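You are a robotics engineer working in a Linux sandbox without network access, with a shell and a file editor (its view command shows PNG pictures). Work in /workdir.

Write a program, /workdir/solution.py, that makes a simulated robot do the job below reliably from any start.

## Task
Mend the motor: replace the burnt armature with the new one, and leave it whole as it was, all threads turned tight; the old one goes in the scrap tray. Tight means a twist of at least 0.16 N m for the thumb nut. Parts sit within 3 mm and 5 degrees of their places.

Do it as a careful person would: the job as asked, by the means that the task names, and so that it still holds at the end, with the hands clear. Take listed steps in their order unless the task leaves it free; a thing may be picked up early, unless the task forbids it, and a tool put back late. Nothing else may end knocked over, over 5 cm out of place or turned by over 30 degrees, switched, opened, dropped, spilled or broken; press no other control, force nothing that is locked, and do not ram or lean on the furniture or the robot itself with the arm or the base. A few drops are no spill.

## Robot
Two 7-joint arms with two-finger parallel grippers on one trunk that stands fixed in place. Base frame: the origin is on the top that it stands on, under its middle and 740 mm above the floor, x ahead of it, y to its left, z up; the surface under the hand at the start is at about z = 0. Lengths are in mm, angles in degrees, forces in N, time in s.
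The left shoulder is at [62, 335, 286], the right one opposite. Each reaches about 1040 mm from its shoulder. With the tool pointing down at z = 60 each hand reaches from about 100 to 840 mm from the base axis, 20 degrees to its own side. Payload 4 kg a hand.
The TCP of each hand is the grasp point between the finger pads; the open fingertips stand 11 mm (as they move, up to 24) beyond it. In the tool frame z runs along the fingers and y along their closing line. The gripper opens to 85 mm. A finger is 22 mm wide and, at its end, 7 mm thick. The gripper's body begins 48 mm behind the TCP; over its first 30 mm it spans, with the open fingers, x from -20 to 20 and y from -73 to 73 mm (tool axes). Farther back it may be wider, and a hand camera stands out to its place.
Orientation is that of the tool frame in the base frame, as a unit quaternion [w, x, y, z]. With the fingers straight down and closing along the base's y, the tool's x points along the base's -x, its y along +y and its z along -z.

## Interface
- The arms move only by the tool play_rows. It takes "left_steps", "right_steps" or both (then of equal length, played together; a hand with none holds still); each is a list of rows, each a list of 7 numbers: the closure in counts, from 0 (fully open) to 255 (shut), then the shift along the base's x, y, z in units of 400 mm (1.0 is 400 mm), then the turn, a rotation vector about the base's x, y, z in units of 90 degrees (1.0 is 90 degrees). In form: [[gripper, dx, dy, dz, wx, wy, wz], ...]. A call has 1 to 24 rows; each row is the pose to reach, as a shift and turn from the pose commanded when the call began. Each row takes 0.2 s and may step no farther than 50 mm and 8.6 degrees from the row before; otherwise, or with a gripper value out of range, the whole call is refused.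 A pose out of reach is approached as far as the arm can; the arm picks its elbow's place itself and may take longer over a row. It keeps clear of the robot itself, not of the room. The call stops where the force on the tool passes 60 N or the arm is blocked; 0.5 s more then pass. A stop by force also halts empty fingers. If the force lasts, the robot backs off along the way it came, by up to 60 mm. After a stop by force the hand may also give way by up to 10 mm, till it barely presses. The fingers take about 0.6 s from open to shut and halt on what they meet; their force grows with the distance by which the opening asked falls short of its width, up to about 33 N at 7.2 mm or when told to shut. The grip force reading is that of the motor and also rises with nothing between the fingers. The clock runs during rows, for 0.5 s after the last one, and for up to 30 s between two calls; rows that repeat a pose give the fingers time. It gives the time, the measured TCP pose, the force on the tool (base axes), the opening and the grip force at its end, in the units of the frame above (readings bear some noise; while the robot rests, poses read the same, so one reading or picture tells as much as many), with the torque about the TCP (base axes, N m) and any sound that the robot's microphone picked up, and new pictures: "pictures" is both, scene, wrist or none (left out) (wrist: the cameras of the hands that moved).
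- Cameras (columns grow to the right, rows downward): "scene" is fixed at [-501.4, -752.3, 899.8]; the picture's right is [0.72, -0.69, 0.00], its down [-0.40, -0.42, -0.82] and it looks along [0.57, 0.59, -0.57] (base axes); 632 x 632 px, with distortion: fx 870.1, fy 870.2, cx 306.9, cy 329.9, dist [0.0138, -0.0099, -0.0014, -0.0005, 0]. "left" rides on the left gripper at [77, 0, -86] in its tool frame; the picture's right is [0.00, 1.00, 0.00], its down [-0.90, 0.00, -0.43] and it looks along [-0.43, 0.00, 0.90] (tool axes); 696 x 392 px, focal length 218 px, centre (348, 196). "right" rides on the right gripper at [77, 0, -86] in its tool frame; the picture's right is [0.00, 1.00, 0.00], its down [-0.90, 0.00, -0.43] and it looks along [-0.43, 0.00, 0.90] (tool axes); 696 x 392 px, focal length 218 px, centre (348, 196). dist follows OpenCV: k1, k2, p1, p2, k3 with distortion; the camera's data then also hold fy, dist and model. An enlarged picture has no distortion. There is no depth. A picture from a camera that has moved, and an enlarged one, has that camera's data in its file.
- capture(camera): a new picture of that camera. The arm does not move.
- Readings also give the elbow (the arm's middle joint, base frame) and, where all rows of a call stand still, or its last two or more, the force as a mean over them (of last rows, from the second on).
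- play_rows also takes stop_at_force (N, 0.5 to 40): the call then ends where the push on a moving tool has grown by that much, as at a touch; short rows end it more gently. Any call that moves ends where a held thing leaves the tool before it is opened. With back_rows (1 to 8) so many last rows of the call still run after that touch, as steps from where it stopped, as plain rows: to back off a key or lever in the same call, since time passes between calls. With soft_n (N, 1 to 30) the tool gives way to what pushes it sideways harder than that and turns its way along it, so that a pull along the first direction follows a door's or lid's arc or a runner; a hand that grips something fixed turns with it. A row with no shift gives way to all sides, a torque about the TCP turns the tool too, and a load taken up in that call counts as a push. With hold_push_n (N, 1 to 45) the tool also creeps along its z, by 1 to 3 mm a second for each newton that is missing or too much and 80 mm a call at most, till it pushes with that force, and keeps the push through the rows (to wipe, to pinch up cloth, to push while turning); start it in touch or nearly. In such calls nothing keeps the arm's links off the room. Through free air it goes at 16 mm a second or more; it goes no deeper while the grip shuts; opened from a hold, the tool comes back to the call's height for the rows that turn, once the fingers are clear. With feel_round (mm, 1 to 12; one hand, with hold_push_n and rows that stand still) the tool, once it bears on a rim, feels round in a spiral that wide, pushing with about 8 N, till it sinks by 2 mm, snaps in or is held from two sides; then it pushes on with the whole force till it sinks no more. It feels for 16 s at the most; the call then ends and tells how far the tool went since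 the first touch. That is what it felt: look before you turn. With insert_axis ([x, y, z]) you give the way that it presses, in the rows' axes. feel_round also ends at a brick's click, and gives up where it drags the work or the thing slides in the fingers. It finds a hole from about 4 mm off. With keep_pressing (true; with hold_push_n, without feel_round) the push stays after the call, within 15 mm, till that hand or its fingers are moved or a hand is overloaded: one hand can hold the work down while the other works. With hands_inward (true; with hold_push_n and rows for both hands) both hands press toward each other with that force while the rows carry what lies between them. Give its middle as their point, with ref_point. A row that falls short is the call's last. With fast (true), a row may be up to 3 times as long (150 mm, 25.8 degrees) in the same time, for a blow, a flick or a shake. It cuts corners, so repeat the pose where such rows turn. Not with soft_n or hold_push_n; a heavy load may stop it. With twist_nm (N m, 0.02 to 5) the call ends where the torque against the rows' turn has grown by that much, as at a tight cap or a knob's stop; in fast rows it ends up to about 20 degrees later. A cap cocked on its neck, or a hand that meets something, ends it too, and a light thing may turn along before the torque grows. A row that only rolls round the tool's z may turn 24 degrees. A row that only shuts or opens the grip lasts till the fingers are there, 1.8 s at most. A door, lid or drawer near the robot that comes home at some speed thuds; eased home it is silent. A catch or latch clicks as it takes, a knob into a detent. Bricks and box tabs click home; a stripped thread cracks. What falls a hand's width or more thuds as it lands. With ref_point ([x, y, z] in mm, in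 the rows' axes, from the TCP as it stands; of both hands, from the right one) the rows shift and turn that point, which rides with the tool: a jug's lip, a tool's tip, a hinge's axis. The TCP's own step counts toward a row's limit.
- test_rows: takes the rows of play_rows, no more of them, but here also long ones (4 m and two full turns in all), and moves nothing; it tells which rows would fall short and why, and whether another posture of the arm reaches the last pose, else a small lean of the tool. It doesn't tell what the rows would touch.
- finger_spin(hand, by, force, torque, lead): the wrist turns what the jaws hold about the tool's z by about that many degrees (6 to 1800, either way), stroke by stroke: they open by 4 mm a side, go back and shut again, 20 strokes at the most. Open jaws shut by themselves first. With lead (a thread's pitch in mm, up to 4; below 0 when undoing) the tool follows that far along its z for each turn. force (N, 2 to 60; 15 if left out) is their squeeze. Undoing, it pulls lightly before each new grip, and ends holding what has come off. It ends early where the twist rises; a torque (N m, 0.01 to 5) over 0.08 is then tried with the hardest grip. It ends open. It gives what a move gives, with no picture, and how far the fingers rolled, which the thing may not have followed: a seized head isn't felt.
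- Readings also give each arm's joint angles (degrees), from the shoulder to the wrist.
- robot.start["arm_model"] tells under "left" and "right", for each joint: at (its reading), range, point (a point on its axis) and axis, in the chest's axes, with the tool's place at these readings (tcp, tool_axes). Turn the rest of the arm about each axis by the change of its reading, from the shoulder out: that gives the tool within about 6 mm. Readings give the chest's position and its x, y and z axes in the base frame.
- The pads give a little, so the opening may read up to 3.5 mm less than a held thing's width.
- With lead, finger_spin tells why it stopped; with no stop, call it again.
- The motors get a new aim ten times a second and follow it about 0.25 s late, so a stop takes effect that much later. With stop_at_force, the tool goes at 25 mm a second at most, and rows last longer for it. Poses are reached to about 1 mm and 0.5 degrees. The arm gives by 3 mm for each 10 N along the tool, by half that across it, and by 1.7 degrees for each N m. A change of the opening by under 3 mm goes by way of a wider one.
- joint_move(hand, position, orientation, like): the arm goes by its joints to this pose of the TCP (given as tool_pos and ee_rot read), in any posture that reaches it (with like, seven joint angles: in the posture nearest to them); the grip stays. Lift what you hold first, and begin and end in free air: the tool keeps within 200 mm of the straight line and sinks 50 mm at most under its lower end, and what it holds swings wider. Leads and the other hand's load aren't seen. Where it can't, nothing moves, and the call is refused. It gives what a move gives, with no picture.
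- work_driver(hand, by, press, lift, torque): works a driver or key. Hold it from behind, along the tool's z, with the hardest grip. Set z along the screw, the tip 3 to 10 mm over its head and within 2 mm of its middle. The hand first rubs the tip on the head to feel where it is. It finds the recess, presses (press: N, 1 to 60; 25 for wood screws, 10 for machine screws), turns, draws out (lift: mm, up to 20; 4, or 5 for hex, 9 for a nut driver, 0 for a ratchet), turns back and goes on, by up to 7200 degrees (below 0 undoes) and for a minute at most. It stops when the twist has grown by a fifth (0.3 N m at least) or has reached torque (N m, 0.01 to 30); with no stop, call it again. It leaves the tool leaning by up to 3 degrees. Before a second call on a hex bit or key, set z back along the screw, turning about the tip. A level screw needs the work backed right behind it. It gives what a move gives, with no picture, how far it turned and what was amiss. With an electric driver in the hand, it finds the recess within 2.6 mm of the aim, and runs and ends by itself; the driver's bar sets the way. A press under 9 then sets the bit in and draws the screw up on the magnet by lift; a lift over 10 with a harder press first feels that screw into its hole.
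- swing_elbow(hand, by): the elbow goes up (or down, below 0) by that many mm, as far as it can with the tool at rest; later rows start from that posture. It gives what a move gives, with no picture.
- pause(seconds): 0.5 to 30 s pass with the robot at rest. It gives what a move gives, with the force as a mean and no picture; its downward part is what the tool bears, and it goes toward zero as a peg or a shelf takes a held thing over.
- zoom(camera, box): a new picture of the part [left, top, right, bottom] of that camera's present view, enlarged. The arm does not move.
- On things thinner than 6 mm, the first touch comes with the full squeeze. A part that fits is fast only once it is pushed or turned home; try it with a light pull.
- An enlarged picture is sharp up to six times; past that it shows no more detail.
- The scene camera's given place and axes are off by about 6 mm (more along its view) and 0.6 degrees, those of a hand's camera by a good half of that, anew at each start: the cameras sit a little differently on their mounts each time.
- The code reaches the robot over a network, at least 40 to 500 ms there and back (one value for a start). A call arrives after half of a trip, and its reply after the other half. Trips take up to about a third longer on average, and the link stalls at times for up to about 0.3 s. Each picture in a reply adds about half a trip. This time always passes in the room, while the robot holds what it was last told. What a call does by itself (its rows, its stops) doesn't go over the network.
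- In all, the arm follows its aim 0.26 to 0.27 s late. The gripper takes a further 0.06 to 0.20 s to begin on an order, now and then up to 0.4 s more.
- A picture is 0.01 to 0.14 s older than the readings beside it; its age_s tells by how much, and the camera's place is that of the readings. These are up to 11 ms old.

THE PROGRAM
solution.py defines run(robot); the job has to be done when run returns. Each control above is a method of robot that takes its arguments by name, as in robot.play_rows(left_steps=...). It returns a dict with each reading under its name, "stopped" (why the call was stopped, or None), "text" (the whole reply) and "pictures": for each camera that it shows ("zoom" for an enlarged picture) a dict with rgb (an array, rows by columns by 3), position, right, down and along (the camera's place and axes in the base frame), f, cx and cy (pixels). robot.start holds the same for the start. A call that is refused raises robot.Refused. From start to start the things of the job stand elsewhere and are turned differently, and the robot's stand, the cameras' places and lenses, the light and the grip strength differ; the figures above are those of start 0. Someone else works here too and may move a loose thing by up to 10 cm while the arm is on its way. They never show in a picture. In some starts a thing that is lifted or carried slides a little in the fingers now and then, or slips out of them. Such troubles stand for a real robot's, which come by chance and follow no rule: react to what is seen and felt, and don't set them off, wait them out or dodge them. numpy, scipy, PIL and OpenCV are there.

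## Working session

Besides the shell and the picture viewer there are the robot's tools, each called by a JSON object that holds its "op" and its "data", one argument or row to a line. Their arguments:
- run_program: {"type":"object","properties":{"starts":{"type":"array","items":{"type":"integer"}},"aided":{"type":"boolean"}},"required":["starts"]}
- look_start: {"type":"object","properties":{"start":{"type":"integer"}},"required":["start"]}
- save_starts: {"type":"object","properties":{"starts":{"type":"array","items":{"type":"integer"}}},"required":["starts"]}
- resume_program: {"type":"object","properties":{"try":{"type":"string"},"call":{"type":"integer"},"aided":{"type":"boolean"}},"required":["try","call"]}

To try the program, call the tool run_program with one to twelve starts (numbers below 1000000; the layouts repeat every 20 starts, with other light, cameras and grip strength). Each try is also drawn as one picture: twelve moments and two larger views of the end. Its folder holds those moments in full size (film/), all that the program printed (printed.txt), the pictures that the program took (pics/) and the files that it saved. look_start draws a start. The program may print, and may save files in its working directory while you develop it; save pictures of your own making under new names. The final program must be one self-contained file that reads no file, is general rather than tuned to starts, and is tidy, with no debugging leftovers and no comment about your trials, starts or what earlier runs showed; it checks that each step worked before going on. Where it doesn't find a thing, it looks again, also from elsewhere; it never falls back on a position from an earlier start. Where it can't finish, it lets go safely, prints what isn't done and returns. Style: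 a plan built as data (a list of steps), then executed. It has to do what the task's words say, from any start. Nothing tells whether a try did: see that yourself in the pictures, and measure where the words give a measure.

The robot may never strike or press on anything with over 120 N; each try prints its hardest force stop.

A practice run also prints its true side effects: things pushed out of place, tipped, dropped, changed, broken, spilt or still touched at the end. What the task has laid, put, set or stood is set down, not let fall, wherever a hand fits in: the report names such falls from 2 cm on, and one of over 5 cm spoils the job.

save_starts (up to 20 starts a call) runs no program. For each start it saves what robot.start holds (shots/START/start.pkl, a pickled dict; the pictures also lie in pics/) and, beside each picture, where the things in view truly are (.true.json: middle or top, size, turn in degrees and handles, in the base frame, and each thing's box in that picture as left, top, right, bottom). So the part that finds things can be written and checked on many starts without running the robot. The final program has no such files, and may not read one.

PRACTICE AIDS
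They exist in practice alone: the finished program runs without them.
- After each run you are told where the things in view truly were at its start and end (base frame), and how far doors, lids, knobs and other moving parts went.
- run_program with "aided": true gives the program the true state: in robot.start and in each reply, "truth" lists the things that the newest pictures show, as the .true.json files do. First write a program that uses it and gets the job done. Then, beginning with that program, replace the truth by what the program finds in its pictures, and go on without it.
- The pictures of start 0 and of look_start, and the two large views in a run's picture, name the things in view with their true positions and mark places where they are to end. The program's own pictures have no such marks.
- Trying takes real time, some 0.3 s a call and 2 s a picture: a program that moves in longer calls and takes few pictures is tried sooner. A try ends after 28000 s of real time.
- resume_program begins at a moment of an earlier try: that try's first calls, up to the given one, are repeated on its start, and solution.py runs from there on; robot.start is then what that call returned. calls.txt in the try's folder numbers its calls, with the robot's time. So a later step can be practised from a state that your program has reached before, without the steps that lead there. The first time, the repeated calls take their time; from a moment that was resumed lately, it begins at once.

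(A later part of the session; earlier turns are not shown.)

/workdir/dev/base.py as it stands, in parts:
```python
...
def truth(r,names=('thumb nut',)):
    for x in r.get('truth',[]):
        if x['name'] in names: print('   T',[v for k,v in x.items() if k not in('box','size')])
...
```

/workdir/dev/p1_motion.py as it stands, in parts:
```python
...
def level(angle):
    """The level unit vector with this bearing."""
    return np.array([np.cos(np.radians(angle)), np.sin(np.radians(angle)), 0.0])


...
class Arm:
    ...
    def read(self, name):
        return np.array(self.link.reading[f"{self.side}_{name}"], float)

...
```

```bash
cd /workdir && ls && cat dev/p1_motion.py
```

```text
dev
pics
runs
shots
solution.py
start0
"""Mend the motor: swap the burnt armature for the new one and close the motor up again.

Lengths are in mm, angles in degrees, forces in N, twists in N m, all in the base frame.
"""
from dataclasses import dataclass

import cv2
import numpy as np
from scipy.optimize import least_squares
from scipy.spatial.transform import Rotation

UP = np.array([0.0, 0.0, 1.0])


class Setback(Exception):
    """A step did not work; the step may be begun again."""


def wrap(angle):
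    return (angle + 180.0) % 360.0 - 180.0


def bearing(vector):
    return float(np.degrees(np.arctan2(vector[1], vector[0])))


def level(angle):
    """The level unit vector with this bearing."""
    return np.array([np.cos(np.radians(angle)), np.sin(np.radians(angle)), 0.0])


def at_height(point, z):
    return np.array([point[0], point[1], z], float)


def apart(a, b):
    """The level distance between two points."""
    return float(np.hypot(a[0] - b[0], a[1] - b[1]))


def turned(angle):
    return Rotation.from_euler("z", angle, degrees=True)


def tool_turn(heading, lean=0.0):
    """The tool pointing down with its camera toward heading, the fingers leaning that way by lean."""
    cos, sin = np.cos(np.radians(lean)), np.sin(np.radians(lean))
    x, z = cos * level(heading) + sin * UP, sin * level(heading) - cos * UP
    return Rotation.from_matrix(np.column_stack([x, np.cross(z, x), z]))


# ---------------------------------------------------------------------------------------------
# The arms
# ---------------------------------------------------------------------------------------------

UPPER_ARM, FOREARM, WRIST_TO_TCP = 420.8, 314.3, 309.5
FULL_GAP = 85.0
ROLL_RANGE = 140.0      # how far the last joint is used, either way
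ROLL_STEP = 12.0        # per row; the last joint does this alone, faster rolls swing the elbow
HIGH = 380.0            # a TCP height above everything on the bench


class Link:
    """The robot with its newest readings."""

    def __init__(self, robot):
        self.robot = robot
        self.reading = robot.start

    def call(self, control, **arguments):
        reply = getattr(self.robot, control)(**arguments)
        if "left_tool_pos" in reply:
            self.reading = reply
        return reply


class Arm:
    """One arm, moved by absolute poses. aim and aim_turn follow the pose that is commanded."""

    def __init__(self, link, side):
        self.link, self.side = link, side
        self.sign = 1.0 if side == "right" else -1.0
        points = np.array(link.robot.start["arm_model"][side]["point"], float)
        self.shoulder = at_height(points[0], points[1][2]) + link.reading["chest position"]
        self.opening = self.gap
        self.aim, self.aim_turn = self.pos, self.turn
        self.mount_error = np.zeros(6)

    def read(self, name):
        return np.array(self.link.reading[f"{self.side}_{name}"], float)

    @property
    def pos(self):
        return self.read("tool_pos")

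    @property
    def turn(self):
        return Rotation.from_quat(self.read("ee_rot")[[1, 2, 3, 0]])

    @property
    def gap(self):
        return float(self.read("finger_gap"))

    @property
    def force(self):
        mean = f"{self.side}_mean force" in self.link.reading
        return self.read("mean force" if mean else "contact_force")

    @property
    def heading(self):
        return bearing(self.aim_turn.apply([0, 1, 0])) + 90.0

    def azimuth(self, point):
        return bearing(np.subtract(point[:2], self.shoulder[:2]))

    def roll(self, point, heading):
        """About how far the last joint is from its middle in this pose."""
        return wrap(heading - self.azimuth(point))

    def wrist(self, point, heading, lean):
        return point - tool_turn(heading, lean).apply([0, 0, WRIST_TO_TCP])

    def reaches(self, point, heading, lean=0.0):
        wrist = self.wrist(point, heading, lean)
        return (268 < np.linalg.norm(wrist - self.shoulder) < 712 and apart(wrist, self.shoulder) > 190
                and abs(self.roll(wrist, heading)) <= ROLL_RANGE)

    def play(self, poses, **options):
        """Plays (opening, position, turn) rows. Returns why they were stopped, or None."""
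        for first in range(0, len(poses), 24):
            part = poses[first:first + 24]
            rows = [[float(np.clip(255 * (1 - opening / FULL_GAP), 0, 255)),
                     *((point - self.aim) / 400).tolist(),
                     *((turn * self.aim_turn.inv()).as_rotvec(degrees=True) / 90).tolist()]
                    for opening, point, turn in part]
            reply = self.link.call("play_rows", **{f"{self.side}_steps": rows}, **options)
            self.opening, end, end_turn = part[-1]
            stopped = reply["stopped"]
            fell_short = "out of reach" in reply["text"] and np.linalg.norm(self.pos - end) > 3
            if stopped and "on the row's line" in stopped:
                way = (end - self.aim) / max(np.linalg.norm(end - self.aim), 1e-9)
                self.aim = self.aim + way * (way @ (self.pos - self.aim))
                if (end_turn * self.aim_turn.inv()).magnitude() > 1e-3:
                    self.aim_turn = self.turn
            elif stopped or fell_short or "hold_push_n" in options:
                self.aim, self.aim_turn = self.pos, self.turn
            else:
                self.aim, self.aim_turn = end, end_turn
            if fell_short and not stopped:
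                raise Setback(f"the {self.side} arm fell short of its aim")
            if stopped:
                return stopped
        return None

    def line(self, point, step=25.0, turn=None, **options):
        """A straight move, in rows of at most step."""
        point, start, start_turn = np.asarray(point, float), self.aim, self.aim_turn
        swing = np.zeros(3) if turn is None else (turn * start_turn.inv()).as_rotvec()
        count = max(np.linalg.norm(point - start) / step, np.degrees(np.linalg.norm(swing)) / 6, 1)
        shares = np.linspace(0, 1, int(np.ceil(count)) + 1)[1:]
        return self.play([(self.opening, start + (point - start) * share,
                           Rotation.from_rotvec(swing * share) * start_turn) for share in shares], **options)

    def go(self, point, step=25.0, turn=None):
        """A straight move through free air."""
        if self.line(point, step, turn):
            raise Setback(f"the {self.side} hand met something on its way")

    def feel(self, z, force, step=1.5):
        """Goes straight up or down to z, or till it touches something. Tells whether it did."""
        return bool(self.line(at_height(self.aim, z), step, stop_at_force=force))

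    def rise(self, z, step=25.0):
        if self.aim[2] < z:
            self.go(at_height(self.aim, z), step)

    def travel(self, point, heading, lean=0.0, step=40.0):
        """Swings round the shoulder to a pose, with a soft start and end."""
        def polar(where, way, tilt):
            return np.array([self.azimuth(where), apart(where, self.shoulder), where[2], self.roll(where, way), tilt])

        def pose(values):
            azimuth, radius, z, roll, tilt = values
            return self.opening, at_height(self.shoulder + radius * level(azimuth), z), tool_turn(azimuth + roll, tilt)

        tilt_now = np.degrees(np.arcsin(self.aim_turn.apply([1, 0, 0])[2]))
        start, end = polar(self.aim, self.heading, tilt_now), polar(point, heading, lean)
        change = end - start
        length = np.linalg.norm([np.radians(change[0]) * max(start[1], end[1]), change[1], change[2]])
        angle = np.hypot(change[0] + change[3], change[4])
        count = int(np.ceil(1.3 * max(length / step, angle / 7.5, 1)))
        speeds = np.minimum(1, np.minimum(np.arange(count) + 0.5, count - 0.5 - np.arange(count)) / (0.2 * count))
        poses = [pose(start + change * share) for share in np.cumsum(speeds) / speeds.sum()]
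        if self.play(poses):
            raise Setback(f"the {self.side} hand met something on its way")
        self.trim()

    def trim(self):
        """The joints stick a little, so no one reading gives the commanded pose: leans toward each."""
        self.aim = self.aim + 0.35 * (self.pos - self.aim)
        self.aim_turn = Rotation.from_rotvec(0.35 * (self.turn * self.aim_turn.inv()).as_rotvec()) * self.aim_turn

    def grip(self, opening):
        self.play([(opening, self.aim, self.aim_turn)])

    def unwind(self, point, heading):
        """Goes by the joints to a high pose, with the elbow straight up."""
        self.rise(HIGH, 40)
        radius, height = apart(point, self.shoulder), point[2] + WRIST_TO_TCP - self.shoulder[2]
        elbow = np.arccos(np.clip((radius ** 2 + height ** 2 - UPPER_ARM ** 2 - FOREARM ** 2)
                                  / (2 * UPPER_ARM * FOREARM), -1, 1))
        pitch = np.arctan2(radius, height) - np.arctan2(FOREARM * np.sin(elbow), UPPER_ARM + FOREARM * np.cos(elbow))
        pitch, elbow = np.degrees([pitch, elbow])
        like = [self.sign * self.azimuth(point), pitch, 0, elbow, 0, 180 - pitch - elbow,
                self.sign * self.roll(point, heading)]
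        self.link.call("joint_move", hand=self.side, position=[float(v) for v in point],
                       orientation=tool_turn(heading).as_quat()[[3, 0, 1, 2]].tolist(),
                       like=[float(v) for v in like])
        self.aim, self.aim_turn = self.pos, self.turn

    def park(self):
        azimuth = -10.0 * self.sign
        point = at_height(self.shoulder + 410 * level(azimuth), HIGH)
        if np.linalg.norm(self.pos - point) > 10:
            self.unwind(point, azimuth)
```

```bash
cd /workdir && cat solution.py | tail -n 80; cat dev/base.py; ls runs; ls runs/015_start32 runs/015_start32/pics; cat dev/mont.py
```

```text
    def feel(self, z, force, step=1.5):
        """Goes straight up or down to z, or till it touches something. Tells whether it did."""
        return bool(self.line(at_height(self.aim, z), step, stop_at_force=force))

    def rise(self, z, step=25.0):
        if self.aim[2] < z:
            self.go(at_height(self.aim, z), step)

    def travel(self, point, heading, lean=0.0, step=40.0):
        """Swings round the shoulder to a pose, with a soft start and end."""
        def polar(where, way, tilt):
            return np.array([self.azimuth(where), apart(where, self.shoulder), where[2], self.roll(where, way), tilt])

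        def pose(values):
            azimuth, radius, z, roll, tilt = values
            return self.opening, at_height(self.shoulder + radius * level(azimuth), z), tool_turn(azimuth + roll, tilt)

        tilt_now = np.degrees(np.arcsin(self.aim_turn.apply([1, 0, 0])[2]))
        start, end = polar(self.aim, self.heading, tilt_now), polar(point, heading, lean)
        change = end - start
        length = np.linalg.norm([np.radians(change[0]) * max(start[1], end[1]), change[1], change[2]])
        angle = np.hypot(change[0] + change[3], change[4])
        count = int(np.ceil(1.3 * max(length / step, angle / 7.5, 1)))
        speeds = np.minimum(1, np.minimum(np.arange(count) + 0.5, count - 0.5 - np.arange(count)) / (0.2 * count))
        poses = [pose(start + change * share) for share in np.cumsum(speeds) / speeds.sum()]
        if self.play(poses):
            raise Setback(f"the {self.side} hand met something on its way")
        self.trim()

    def trim(self):
        """The joints stick a little, so no one reading gives the commanded pose: leans toward each."""
        self.aim = self.aim + 0.35 * (self.pos - self.aim)
        self.aim_turn = Rotation.from_rotvec(0.35 * (self.turn * self.aim_turn.inv()).as_rotvec()) * self.aim_turn

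    def grip(self, opening):
        self.play([(opening, self.aim, self.aim_turn)])

    def unwind(self, point, heading):
        """Goes by the joints to a high pose, with the elbow straight up."""
        self.rise(HIGH, 40)
        radius, height = apart(point, self.shoulder), point[2] + WRIST_TO_TCP - self.shoulder[2]
        elbow = np.arccos(np.clip((radius ** 2 + height ** 2 - UPPER_ARM ** 2 - FOREARM ** 2)
                                  / (2 * UPPER_ARM * FOREARM), -1, 1))
        pitch = np.arctan2(radius, height) - np.arctan2(FOREARM * np.sin(elbow), UPPER_ARM + FOREARM * np.cos(elbow))
        pitch, elbow = np.degrees([pitch, elbow])
        like = [self.sign * self.azimuth(point), pitch, 0, elbow, 0, 180 - pitch - elbow,
                self.sign * self.roll(point, heading)]
        self.link.call("joint_move", hand=self.side, position=[float(v) for v in point],
                       orientation=tool_turn(heading).as_quat()[[3, 0, 1, 2]].tolist(),
                       like=[float(v) for v in like])
        self.aim, self.aim_turn = self.pos, self.turn

    def park(self):
        azimuth = -10.0 * self.sign
        point = at_height(self.shoulder + 410 * level(azimuth), HIGH)
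        if np.linalg.norm(self.pos - point) > 10:
            self.unwind(point, azimuth)

import pickle
def run(robot):
    link=Link(robot); R=Arm(link,'right'); L=Arm(link,'left')
    L.park(); R.park()
    for y in (-90,110):
        R.travel([215,y,340],0); r=link.call('capture',camera='right')
    pickle.dump(r['truth'],open('truth.pkl','wb'))
    M=np.array([t for t in r['truth'] if t['name']=='end bracket'][0]['centre'])
    log=[]
    for A in (R,L):
        if A is L: R.park()
        az=A.azimuth(M)
        A.travel(at_height(M,300),az-110)
        for roll,z,back in ((-110,185,0),(-35,200,70),(40,185,0),(110,230,40)):
            h=az+roll
            A.travel(at_height(M-back*level(h),z),h)
            cam=A.pos+A.turn.apply([77,0,-86]); ax=A.turn.apply([[0,1,0],[-0.903,0,-0.43],[-0.43,0,0.903]])
            P=np.array([M+[dx,dy,12] for dx in(-25,25) for dy in (-58,58)])-cam
            uv=218.3*(P@ax.T)[:,:2]/(P@ax.T)[:,2:]+[348,196]
            link.call('zoom',camera=A.side,box=[*map(int,uv.min(0).clip(0)),*map(int,uv.max(0))])
            log.append((A.side,A.pos,A.aim,A.turn.as_quat(),A.read('joint angles'),link.reading['time']))
    pickle.dump(log,open('log.pkl','wb'))
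import numpy as np, cv2, pickle, time
from scipy.spatial.transform import Rotation as Rot

def quat_rot(q): return Rot.from_quat([q[1],q[2],q[3],q[0]])
DOWN = Rot.from_matrix([[-1,0,0],[0,1,0],[0,0,-1]])
def down(yaw=0., tilt=0.):
    return Rot.from_euler('z',yaw,degrees=True)*Rot.from_euler('y',tilt,degrees=True)*DOWN
def counts(gap): return float(np.clip(255*(1-gap/85.),0,255))

class Hand:
    def __init__(s, robot, side, grip=0):
        s.robot=robot; s.side=side; s.r=robot.start; s.grip=grip; s.sync()
    def sync(s): s.cp=s.pos; s.cr=s.rot
    @property
    def pos(s): return np.array(s.r[s.side+'_tool_pos'],float)
    @property
    def rot(s): return quat_rot(s.r[s.side+'_ee_rot'])
    @property
    def J(s): return np.array(s.r[s.side+'_joint angles'])
    @property
    def gap(s): return s.r[s.side+'_finger_gap']
    def play(s, rows, **k):
        s.r=s.robot.play_rows(**{s.side+'_steps':[[float(x) for x in r] for r in rows]},**k)
        l=np.array(rows[-1],float); s.grip=l[0]
        if s.r['stopped'] or 'hold_push_n' in k or 'soft_n' in k or 'out of reach' in s.r['text']: s.sync()
        else:
            s.cp=s.cp+l[1:4]*400; s.cr=Rot.from_rotvec(np.radians(l[4:]*90))*s.cr
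        return s.r
    def move(s,pos=None,rot=None,grip=None,step=40,turn=8,hold=0,**k):
        if grip is not None: s.grip=grip
        d=np.zeros(3) if pos is None else np.array(pos,float)-s.cp
        w=np.zeros(3) if rot is None else np.degrees((rot*s.cr.inv()).as_rotvec())
        n=max(1,int(np.ceil(max(np.linalg.norm(d)/step,np.linalg.norm(w)/turn))))
        if n+hold>24:
            f=20/n
            s.play([[s.grip,*(d*f*i/20/400),*(w*f*i/20/90)] for i in range(1,21)],**{a:b for a,b in k.items() if a!='pictures'})
            if s.r['stopped']: return s.r
            return s.move(pos,rot,grip,step,turn,hold,**k)
        rows=[[s.grip,*(d*i/n/400),*(w*i/n/90)] for i in range(1,n+1)]
        rows+=[rows[-1]]*hold
        return s.play(rows,**k)
    def show(s,tag=''):
        r=s.r;h=s.side
        ex=[l for l in r['text'].split('\n') if not l.startswith(('left_','right_','chest','time','stopped'))]
        print(tag,'t',r['time'],'pos',r[h+'_tool_pos'],'q',r[h+'_ee_rot'],'F',r.get(h+'_mean force',r[h+'_contact_force']),'T',r[h+'_torque'],'gap',r[h+'_finger_gap'],'gf',r[h+'_gripper_force'],'J',np.round(s.J).astype(int).tolist(),'stop',(r['stopped'] or '')[:70],[e[:110] for e in ex if 'allow a turn' not in e] or '')

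def project(p,P):
    P=np.asarray(P,float)-np.asarray(p['position'])
    z=P@np.asarray(p['along'])
    return np.stack([p['cx']+p['f']*(P@np.asarray(p['right']))/z,p['cy']+p.get('fy',p['f'])*(P@np.asarray(p['down']))/z],-1)
def zoom_at(robot,cam,pic,P,half):
    u,v=project(pic,P)
    return robot.zoom(camera=cam,box=[int(u-half),int(v-half),int(u+half),int(v+half)])
def truth(r,names=('thumb nut',)):
    for x in r.get('truth',[]):
        if x['name'] in names: print('   T',[v for k,v in x.items() if k not in('box','size')])
def wrap(a): return (a+180)%360-180
def posture(side,pos,yaw):
    sg=1 if side=='right' else -1
    dx,dy=pos[0]-60,pos[1]+330*sg; r=np.hypot(dx,dy); dz=pos[2]+309.5-286; a,b=420.8,314.3
    az=np.degrees(np.arctan2(dy,dx))
    j4=np.arccos(np.clip((r*r+dz*dz-a*a-b*b)/(2*a*b),-1,1))
    j2=np.arctan2(r,dz)-np.arctan2(b*np.sin(j4),a+b*np.cos(j4))
    j2,j4=np.degrees([j2,j4])
    return [float(x) for x in (sg*az,j2,0,j4,0,180-j2-j4,sg*wrap(yaw+180-az))]
def jmove(H,pos,yaw):
    q=down(yaw).as_quat()
    H.r=H.robot.joint_move(hand=H.side,position=[float(x) for x in pos],orientation=[float(x) for x in (q[3],q[0],q[1],q[2])],like=posture(H.side,pos,yaw)); H.sync()
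002_start1
003_start1
004_start1
005_start1
006_start1
007_start1
008_start1
009_start1
010_start1
011_start1
012_start1
013_start1
014_start20
014_start21
014_start22
014_start23
014_start24
014_start25
014_start26
014_start27
014_start28
014_start29
014_start30
014_start31
015_start32
015_start33
015_start34
015_start35
015_start36
015_start37
015_start38
015_start46
runs/015_start32:
calls.txt
film
film.png
log.pkl
pics
printed.txt
solution.py
truth.pkl

runs/015_start32/pics:
000_left.json
000_left.png
000_right.json
000_right.png
000_scene.json
000_scene.png
007_right.json
007_right.png
010_right.json
010_right.png
014_zoom.json
014_zoom.png
016_zoom.json
016_zoom.png
019_zoom.json
019_zoom.png
021_zoom.json
021_zoom.png
030_zoom.json
030_zoom.png
033_zoom.json
033_zoom.png
036_zoom.json
036_zoom.png
038_zoom.json
038_zoom.png
import sys
from PIL import Image, ImageDraw
def mont(files,out,cols=2,scale=1.0):
    ims=[Image.open(f).convert('RGB') for f in files]
    ims=[i.resize((int(i.width*scale),int(i.height*scale)),Image.LANCZOS) for i in ims]
    w=max(i.width for i in ims); 
    rows=[ims[k:k+cols] for k in range(0,len(ims),cols)]
    H=sum(max(i.height for i in r) for r in rows)
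    W=Image.new('RGB',(w*cols,H)); y=0;k=0
    for r in rows:
        for j,i in enumerate(r):
            W.paste(i,(j*w,y)); ImageDraw.Draw(W).text((j*w+3,y+3),'/'.join(files[k].split('/')[-3::2]),fill=(255,255,0)); k+=1
        y+=max(i.height for i in r)
    W.save(out)
if __name__=='__main__':
    mont(sys.argv[4:],sys.argv[1],int(sys.argv[2]),float(sys.argv[3]))
```

```bash
cd /workdir && python3 dev/mont.py /tmp/a.png 2 1.0 runs/015_start32/pics/007_right.png runs/015_start32/pics/010_right.png runs/015_start32/pics/0{14,16,19,21,30,33}_zoom.png; cat runs/015_start32/pics/014_zoom.json; python3 -c "
import pickle
for t in pickle.load(open('runs/015_start32/truth.pkl','rb')): print(t)"
```

```text
{"position": [250.6, -115.8, 271.8], "right": [-0.7362, -0.6767, 0.0004], "down": [-0.6097, 0.6636, 0.4335], "along": [-0.2936, 0.3189, -0.9012], "f": 552.2, "cx": 334.1, "cy": 182.1, "age_s": 0.038}{'name': 'new armature', 'centre': [265.0, -119.0, 59.0], 'size': [35.0, 34.0, 118.0], 'yaw': -79.0, 'tilt': 0, 'foot_top_z': [0.0, 118.0]}
{'name': 'end bracket', 'centre': [200.0, -60.0, 129.0], 'size': [96.0, 26.0, 14.0], 'yaw': -90.0, 'tilt': 0, 'foot_top_z': [122.0, 136.0]}
{'name': 'thumb nut', 'centre': [200.0, -24.0, 139.0], 'size': [24.0, 24.0, 14.0], 'yaw': -90.0, 'tilt': 0, 'foot_top_z': [132.0, 146.0]}
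{'name': 'thumb nut', 'centre': [200.0, -96.0, 139.0], 'size': [24.0, 24.0, 14.0], 'yaw': -90.0, 'tilt': 0, 'foot_top_z': [132.0, 146.0]}
{'name': 'burnt armature', 'centre': [200.0, -60.0, 75.0], 'size': [35.0, 34.0, 118.0], 'yaw': -90.0, 'tilt': 0, 'foot_top_z': [16.0, 134.0]}
{'name': 'scrap tray', 'top': [177.0, 126.0, 4.0], 'size': [90.0, 160.0], 'yaw': -108.0}
{'name': 'gearbox leaflet', 'centre': [549.0, 480.0, 133.0], 'size': [420.0, 193.0, 265.0], 'yaw': -90.0, 'tilt': 0, 'foot_top_z': [0.0, 265.0]}
{'name': 'scrap tray', 'centre': [177.0, 126.0, 14.0], 'size': [100.0, 170.0, 28.0], 'yaw': -108.0, 'tilt': 0, 'foot_top_z': [0.0, 28.0]}
{'name': 'planet carrier', 'centre': [190.0, 265.0, 28.0], 'size': [38.0, 38.0, 21.0], 'yaw': 115.0, 'tilt': 0, 'foot_top_z': [17.0, 38.0]}
{'name': 'planet carrier', 'centre': [270.0, 265.0, 28.0], 'size': [38.0, 38.0, 21.0], 'yaw': 140.0, 'tilt': 0, 'foot_top_z': [17.0, 38.0]}
{'name': 'drill motor', 'centre': [350.0, 305.0, 53.0], 'size': [49.0, 49.0, 76.0], 'yaw': 90.0, 'tilt': 0, 'foot_top_z': [15.0, 91.0]}
{'name': 'output spindle', 'centre': [190.0, 345.0, 43.0], 'size': [38.0, 38.0, 53.0], 'yaw': 90.0, 'tilt': 0, 'foot_top_z': [16.0, 69.0]}
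{'name': 'wooden parts board', 'centre': [270.0, 305.0, 28.0], 'size': [140.0, 220.0, 56.0], 'yaw': -90.0, 'tilt': 0, 'foot_top_z': [0.0, 56.0]}
{'name': 'thrust washer', 'centre': [270.0, 345.0, 27.0], 'size': [44.0, 44.0, 2.0], 'yaw': 90.0, 'tilt': 0, 'foot_top_z': [26.0, 28.0]}
{'name': 'ring gear', 'centre': [335.0, 605.0, 22.0], 'size': [49.0, 48.0, 43.0], 'yaw': 90.0, 'tilt': 0, 'foot_top_z': [0.0, 43.0]}
```

View /tmp/a.png

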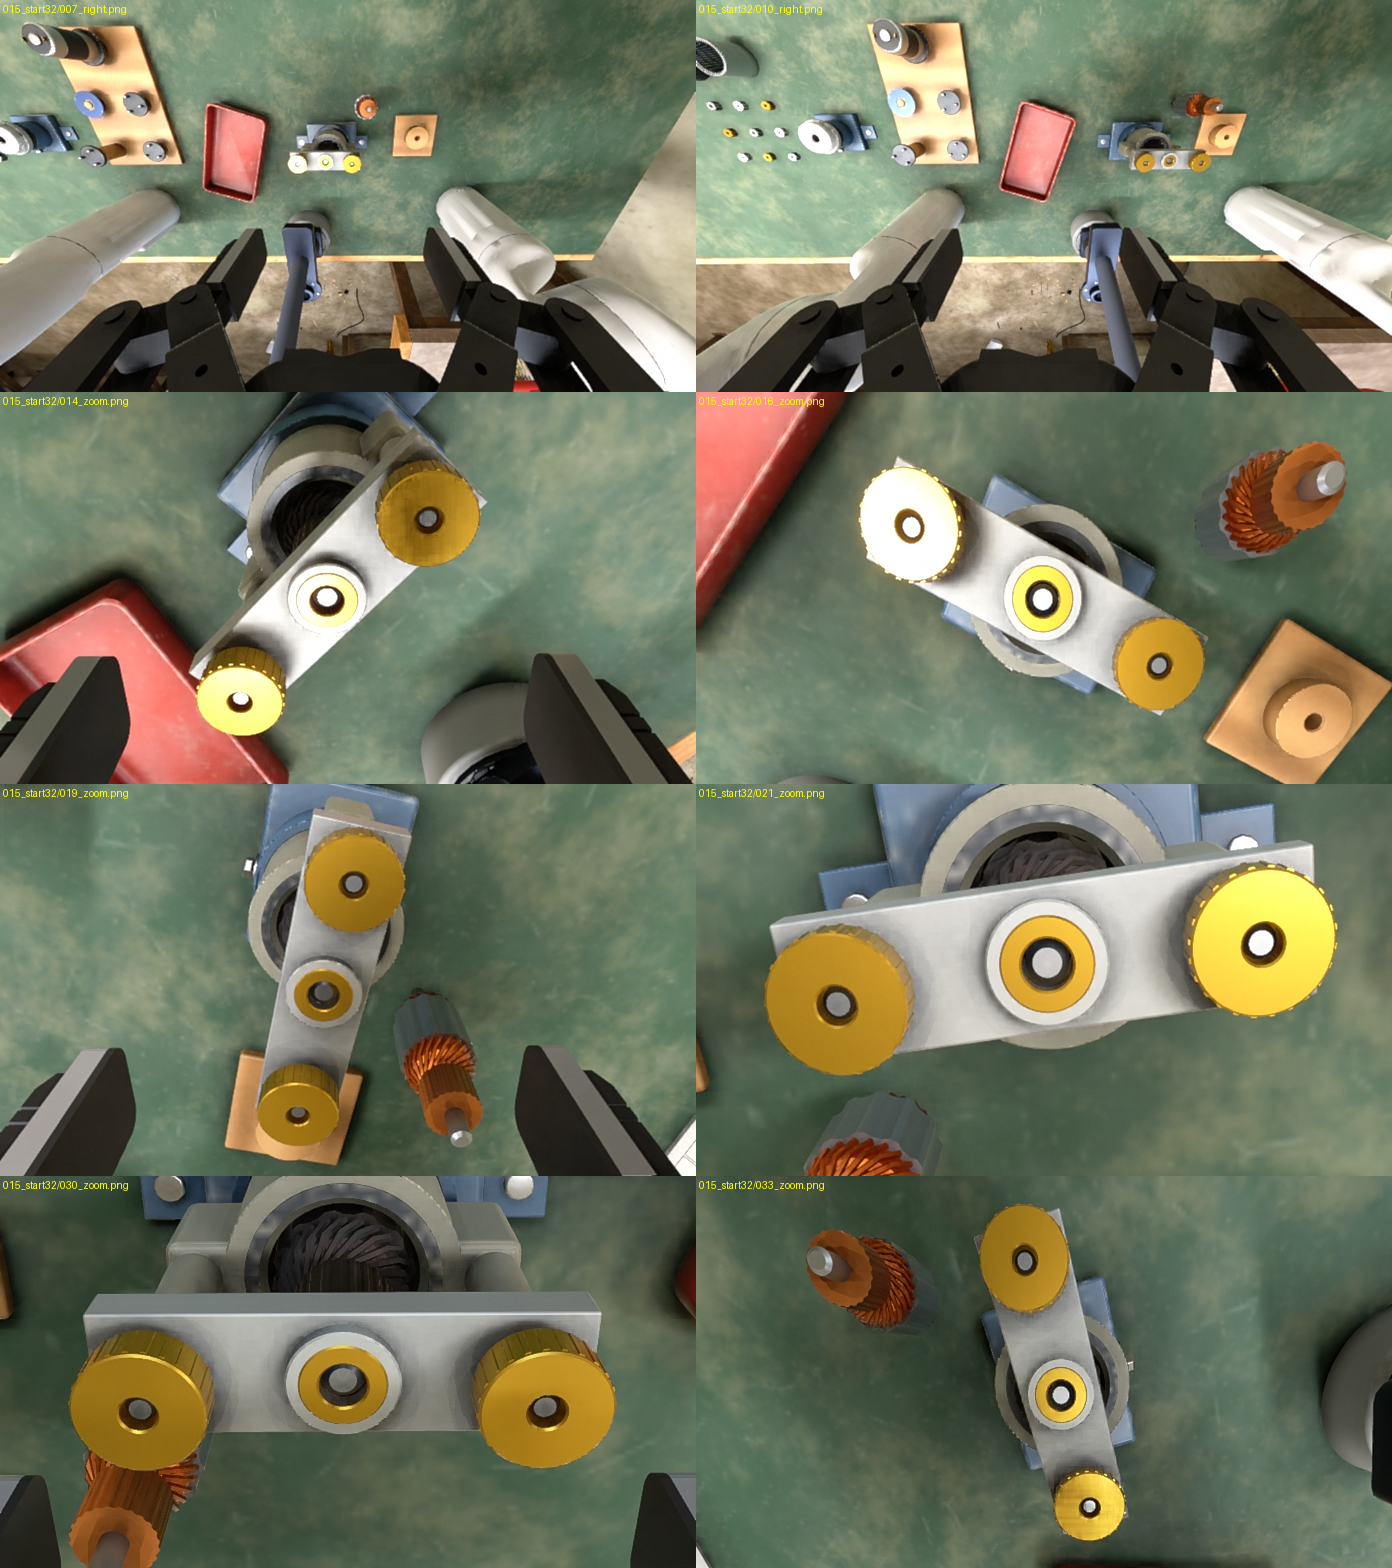

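```bash
cd /workdir && cat > /tmp/col.py <<'E'
import pickle,json,glob,numpy as np,cv2
from PIL import Image
for s in range(0,20,3):
    st=pickle.load(open(f'shots/{s}/start.pkl','rb'))
    p=st['pictures']['right']; print(s,{k:v for k,v in p.items() if k not in('rgb','position','right','down','along')},p['rgb'].shape, np.round(np.array(p['position'])-st['right_tool_pos'],1))
def load(f):
    j=json.load(open(f[:-4]+'.json')); j['rgb']=np.array(Image.open(f).convert('RGB')); return j
def proj(p,P):
    P=np.asarray(P,float)-p['position']; z=P@p['along']
    return np.stack([p.get('cx',348)+p.get('f',218)*(P@p['right'])/z,p.get('cy',196)+p.get('f',218)*(P@p['down'])/z],-1)
def col(p,P):
    uv=proj(p,P).astype(int); return np.median(p['rgb'][uv[:,1],uv[:,0]],0).astype(int)
def ring(c,r,z): a=np.arange(12)*np.pi/6; return np.c_[c[0]+r*np.cos(a),c[1]+r*np.sin(a),np.full(12,z)]
def hsv(c): h=cv2.cvtColor(np.float32([[c]])/255,cv2.COLOR_RGB2HSV)[0,0]; return '%3d/%.2f/%.2f'%tuple(h)
print(json.load(open('runs/015_start32/pics/007_right.json')))
for d in sorted(glob.glob('runs/015_*')):
    T=pickle.load(open(d+'/truth.pkl','rb')); g=lambda n:[t for t in T if t['name']==n and 'centre' in t]
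    for f in sorted(glob.glob(d+'/pics/*_right.png'))[1:]:
        p=load(f)
        mat=np.median(p['rgb'][20:200,250:560].reshape(-1,3),0)
        print(d[-2:],'mat',hsv(mat),'nuts',[hsv(col(p,ring(t['centre'],8,146))) for t in g('thumb nut')],'cu',hsv(col(p,ring(g('new armature')[0]['centre'],8,106))),'tray',hsv(col(p,ring(g('scrap tray')[0]['centre'],30,4))),'board',hsv(col(p,ring(g('wooden parts board')[0]['centre'],60,15))))
E
python3 /tmp/col.py
```

```text
0 {'f': 218.3, 'cx': 348.0, 'cy': 196.0, 'age_s': 0.049} (392, 696, 3) [-78.   -0.4  87.4]
3 {'f': 218.3, 'cx': 348.0, 'cy': 196.0, 'age_s': 0.047} (392, 696, 3) [-77.7   0.5  87.3]
6 {'f': 218.3, 'cx': 348.0, 'cy': 196.0, 'age_s': 0.042} (392, 696, 3) [-76.    0.7  85.3]
9 {'f': 218.3, 'cx': 348.0, 'cy': 196.0, 'age_s': 0.101} (392, 696, 3) [-77.4   1.1  87.2]
12 {'f': 218.3, 'cx': 348.0, 'cy': 196.0, 'age_s': 0.056} (392, 696, 3) [-76.3  -0.8  87.4]
15 {'f': 218.3, 'cx': 348.0, 'cy': 196.0, 'age_s': 0.11} (392, 696, 3) [-75.9   0.6  87. ]
18 {'f': 218.3, 'cx': 348.0, 'cy': 196.0, 'age_s': 0.021} (392, 696, 3) [-76.3  -0.6  87. ]
{'position': [290.8, -89.8, 428.3], 'right': [-0.0034, -1.0, -0.0043], 'down': [-0.9026, 0.0012, 0.4305], 'along': [-0.4305, 0.0053, -0.9026], 'f': 218.3, 'cx': 348.0, 'cy': 196.0, 'age_s': 0.036}
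32 mat 106/0.19/0.47 nuts [' 59/0.04/1.00', ' 55/0.57/1.00'] cu  19/0.46/0.68 tray   5/0.43/0.99 board  39/0.35/1.00
32 mat  94/0.19/0.53 nuts [' 42/0.67/0.78', ' 42/0.72/0.73'] cu  38/0.45/0.64 tray   5/0.37/1.00 board  45/0.25/1.00
33 mat 104/0.21/0.51 nuts [' 53/0.04/1.00', ' 59/0.47/1.00'] cu  44/0.34/1.00 tray  11/0.27/1.00 board  29/0.30/0.90
33 mat  88/0.21/0.51 nuts [' 42/0.74/0.82', ' 44/0.62/0.68'] cu  25/0.50/0.79 tray   7/0.53/0.93 board  37/0.27/1.00
34 mat  92/0.23/0.44 nuts [' 51/0.06/0.99', ' 54/0.19/0.98'] cu  49/0.12/0.93 tray  10/0.40/0.92 board  34/0.37/0.94
34 mat  80/0.23/0.46 nuts [' 42/0.72/0.79', ' 41/0.77/0.71'] cu  25/0.79/0.51 tray  10/0.44/0.88 board  33/0.30/0.93
35 mat  97/0.24/0.35 nuts [' 59/0.21/0.96', ' 59/0.09/0.95'] cu  25/0.73/0.62 tray   7/0.49/0.78 board  35/0.38/0.89
35 mat  71/0.23/0.35 nuts [' 45/0.74/0.75', ' 40/0.84/0.56'] cu  28/0.77/0.44 tray   8/0.60/0.68 board  35/0.34/0.82
36 mat 108/0.21/0.29 nuts [' 55/0.20/0.78', ' 45/0.65/0.71'] cu  24/0.49/0.56 tray   5/0.47/0.59 board  33/0.41/0.65
36 mat  97/0.22/0.29 nuts [' 42/0.80/0.47', ' 41/0.87/0.44'] cu  25/0.61/0.42 tray   3/0.46/0.58 board  28/0.29/0.62
37 mat 112/0.18/0.38 nuts [' 50/0.35/0.82', ' 52/0.08/0.79'] cu  26/0.51/0.65 tray   3/0.36/0.93 board  32/0.38/0.90
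37 mat 105/0.18/0.43 nuts [' 44/0.56/0.78', ' 39/0.59/0.57'] cu  26/0.36/0.49 tray   4/0.35/0.92 board  33/0.32/0.95
38 mat  86/0.22/0.31 nuts [' 48/0.18/0.92', ' 44/0.69/0.86'] cu  23/0.66/0.51 tray   7/0.42/0.74 board  24/0.40/0.70
38 mat  69/0.22/0.36 nuts [' 36/0.76/0.64', ' 38/0.78/0.58'] cu  31/0.70/0.32 tray   6/0.51/0.76 board  28/0.35/0.80
46 mat 102/0.22/0.36 nuts [' 46/0.28/0.82', ' 50/0.28/0.84'] cu  25/0.70/0.53 tray  10/0.28/0.89 board  34/0.37/0.86
46 mat  97/0.21/0.45 nuts [' 47/0.62/0.97', ' 40/0.76/0.76'] cu  23/0.75/0.64 tray   7/0.30/0.94 board  35/0.33/0.95
```

```bash
cd /workdir && cat > dev/p2_vision.py <<'E'


# ---------------------------------------------------------------------------------------------
# Seeing. A pose is [x, y, z, yaw, pitch, roll] of a thing's foot.
# ---------------------------------------------------------------------------------------------

def pose_at(point, yaw=0.0):
    return np.array([point[0], point[1], point[2], yaw, 0.0, 0.0])


def attitude(pose):
    return Rotation.from_euler("ZYX", pose[3:], degrees=True)


def placed(pose, points):
    return attitude(pose).apply(points) + pose[:3]


def circle(radius, z, x=0.0, count=32, arc=(0, 360)):
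    """Edge points, each with its direction: rows of [x, y, z, dx, dy, dz]."""
    angles = np.linspace(*arc, count, endpoint=False) + (arc[1] - arc[0]) / count / 2
    return np.array([[*(radius * level(angle) + [x, 0, z]), *level(angle + 90)] for angle in angles])


def segment(start, end, count):
    way = np.subtract(end, start) / np.linalg.norm(np.subtract(end, start))
    return np.array([[*point, *way] for point in np.linspace(start, end, count)])


def mirrored(edges, axis):
    flip = np.ones(6)
    flip[[axis, axis + 3]] = -1
    return np.vstack([edges, edges * flip])


class View:
    """An enlarged picture of a hand's camera; these have no distortion."""

    def __init__(self, picture, arm):
        self.arm = arm
        self.origin = np.array(picture["position"], float)
        self.axes = np.array([picture[name] for name in ("right", "down", "along")], float)
        self.focal, self.middle = picture["f"], np.array([picture["cx"], picture["cy"]]) - 0.5
        self.rgb = cv2.GaussianBlur(picture["rgb"].astype(np.float32), (0, 0), 0.8)

    def project(self, points, mount_error=None):
        error = self.arm.mount_error if mount_error is None else mount_error
        swing = Rotation.from_rotvec(error[3:], degrees=True).as_matrix()
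        local = ((points - self.origin) @ self.axes.T - error[:3]) @ swing
        return self.middle + self.focal * local[..., :2] / np.maximum(local[..., 2:], 1.0)

    def sample(self, pixels):
        """The colours at a grid of pixels; nan outside the picture."""
        return cv2.remap(self.rgb, pixels.astype(np.float32), None, cv2.INTER_LINEAR,
                         borderMode=cv2.BORDER_CONSTANT, borderValue=[np.nan] * 3)

    def match_edges(self, pose, edges, reach):
        """For each edge point: the strongest edge within reach across it, its normal and its weight."""
        points, ways = placed(pose, edges[:, :3]), attitude(pose).apply(edges[:, 3:])
        pixels = self.project(points)
        along = self.project(points + 0.1 * ways) - pixels
        normals = along[:, ::-1] * [-1, 1] / np.linalg.norm(along, axis=1, keepdims=True)
        scale = self.focal / ((pose[:3] + edges[:, :3].mean(0) - self.origin) @ self.axes[2])
        span = max(reach * scale, 2.0)
        offsets = np.arange(-span - 1, span + 1.01, 0.25)
        profiles = self.sample(pixels[:, None] + offsets[None, :, None] * normals[:, None])
        slopes = np.nan_to_num(np.linalg.norm(profiles[:, 6:] - profiles[:, :-6], axis=2)) / 1.5
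        best = np.argmax(slopes * (1 - 0.5 * (offsets[3:-3] / span) ** 2 * 0), axis=1)
        inside = (best > 0) & (best < slopes.shape[1] - 1) & ~np.isnan(profiles).any(axis=(1, 2))
        weights = inside * np.clip((slopes.max(axis=1) - 2) / 8, 0, 1)
        return pixels + offsets[3 + best, None] * normals, normals / scale, weights
E
cat > dev/lab.py <<'E'
import json,glob,pickle,sys,os
import numpy as np
from PIL import Image, ImageDraw
src=''.join(open('/workdir/dev/'+f).read() for f in ('p1_motion.py','p2_vision.py','p3_job.py') if os.path.exists('/workdir/dev/'+f))
exec(compile(src,'/workdir/solution.py','exec'),globals())
class FakeArm:
    def __init__(s,side='right'): s.side=side; s.mount_error=np.zeros(6)
def loadpic(f):
    j=json.load(open(f[:-4]+'.json')); j['rgb']=np.array(Image.open(f).convert('RGB')); return j
def draw(view,items,scale=1):
    im=Image.fromarray(np.clip(view.rgb,0,255).astype(np.uint8)); im=im.resize((int(im.width*scale),int(im.height*scale)),Image.LANCZOS); d=ImageDraw.Draw(im)
    for pose,edges in items:
        for u,v in (view.project(placed(pose,edges[:,:3]))+0.5)*scale: d.ellipse([u-1.2,v-1.2,u+.7,v+.7],fill=(255,0,255))
    return im
def sheet(ims,out,cols=2):
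    w=max(i.width for i in ims);h=max(i.height for i in ims); W=Image.new('RGB',(w*cols,h*((len(ims)+cols-1)//cols)))
    for k,i in enumerate(ims): W.paste(i,(k%cols*w,k//cols*h))
    W.save(out)
E
cat > /tmp/prof.py <<'E'
import sys; sys.path.insert(0,'/workdir/dev')
from lab import *
# rectified crops of nut tops and boss for a near-nadir view
f='runs/015_start32/pics/021_zoom.png'
ims=[]
for f in ['runs/015_start32/pics/021_zoom.png','runs/015_start34/pics/021_zoom.png']:
    v=View(loadpic(f),FakeArm())
    T=pickle.load(open(os.path.dirname(f)+'/../truth.pkl','rb')); M=np.array([t for t in T if t['name']=='end bracket'][0]['centre'])
    for dy,z in((-36,146),(0,136),(36,146)):
        g=np.arange(-18,18,0.08); X,Y=np.meshgrid(g,g)
        im=v.sample(v.project(np.dstack([M[0]+X,M[1]+dy+Y,np.full_like(X,z)])))
        ims.append(Image.fromarray(np.nan_to_num(im).astype(np.uint8)))
sheet(ims,'/tmp/a.png',3)
E
python3 /tmp/prof.py
```

```text
Traceback (most recent call last):
  File "/tmp/prof.py", line 7, in <module>
    v=View(loadpic(f),FakeArm())
           ~~~~~~~^^^
  File "/workdir/dev/lab.py", line 9, in loadpic
    j=json.load(open(f[:-4]+'.json')); j['rgb']=np.array(Image.open(f).convert('RGB')); return j
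                ~~~~^^^^^^^^^^^^^^^^
FileNotFoundError: [Errno 2] No such file or directory: 'runs/015_start34/pics/021_zoom.json'
```

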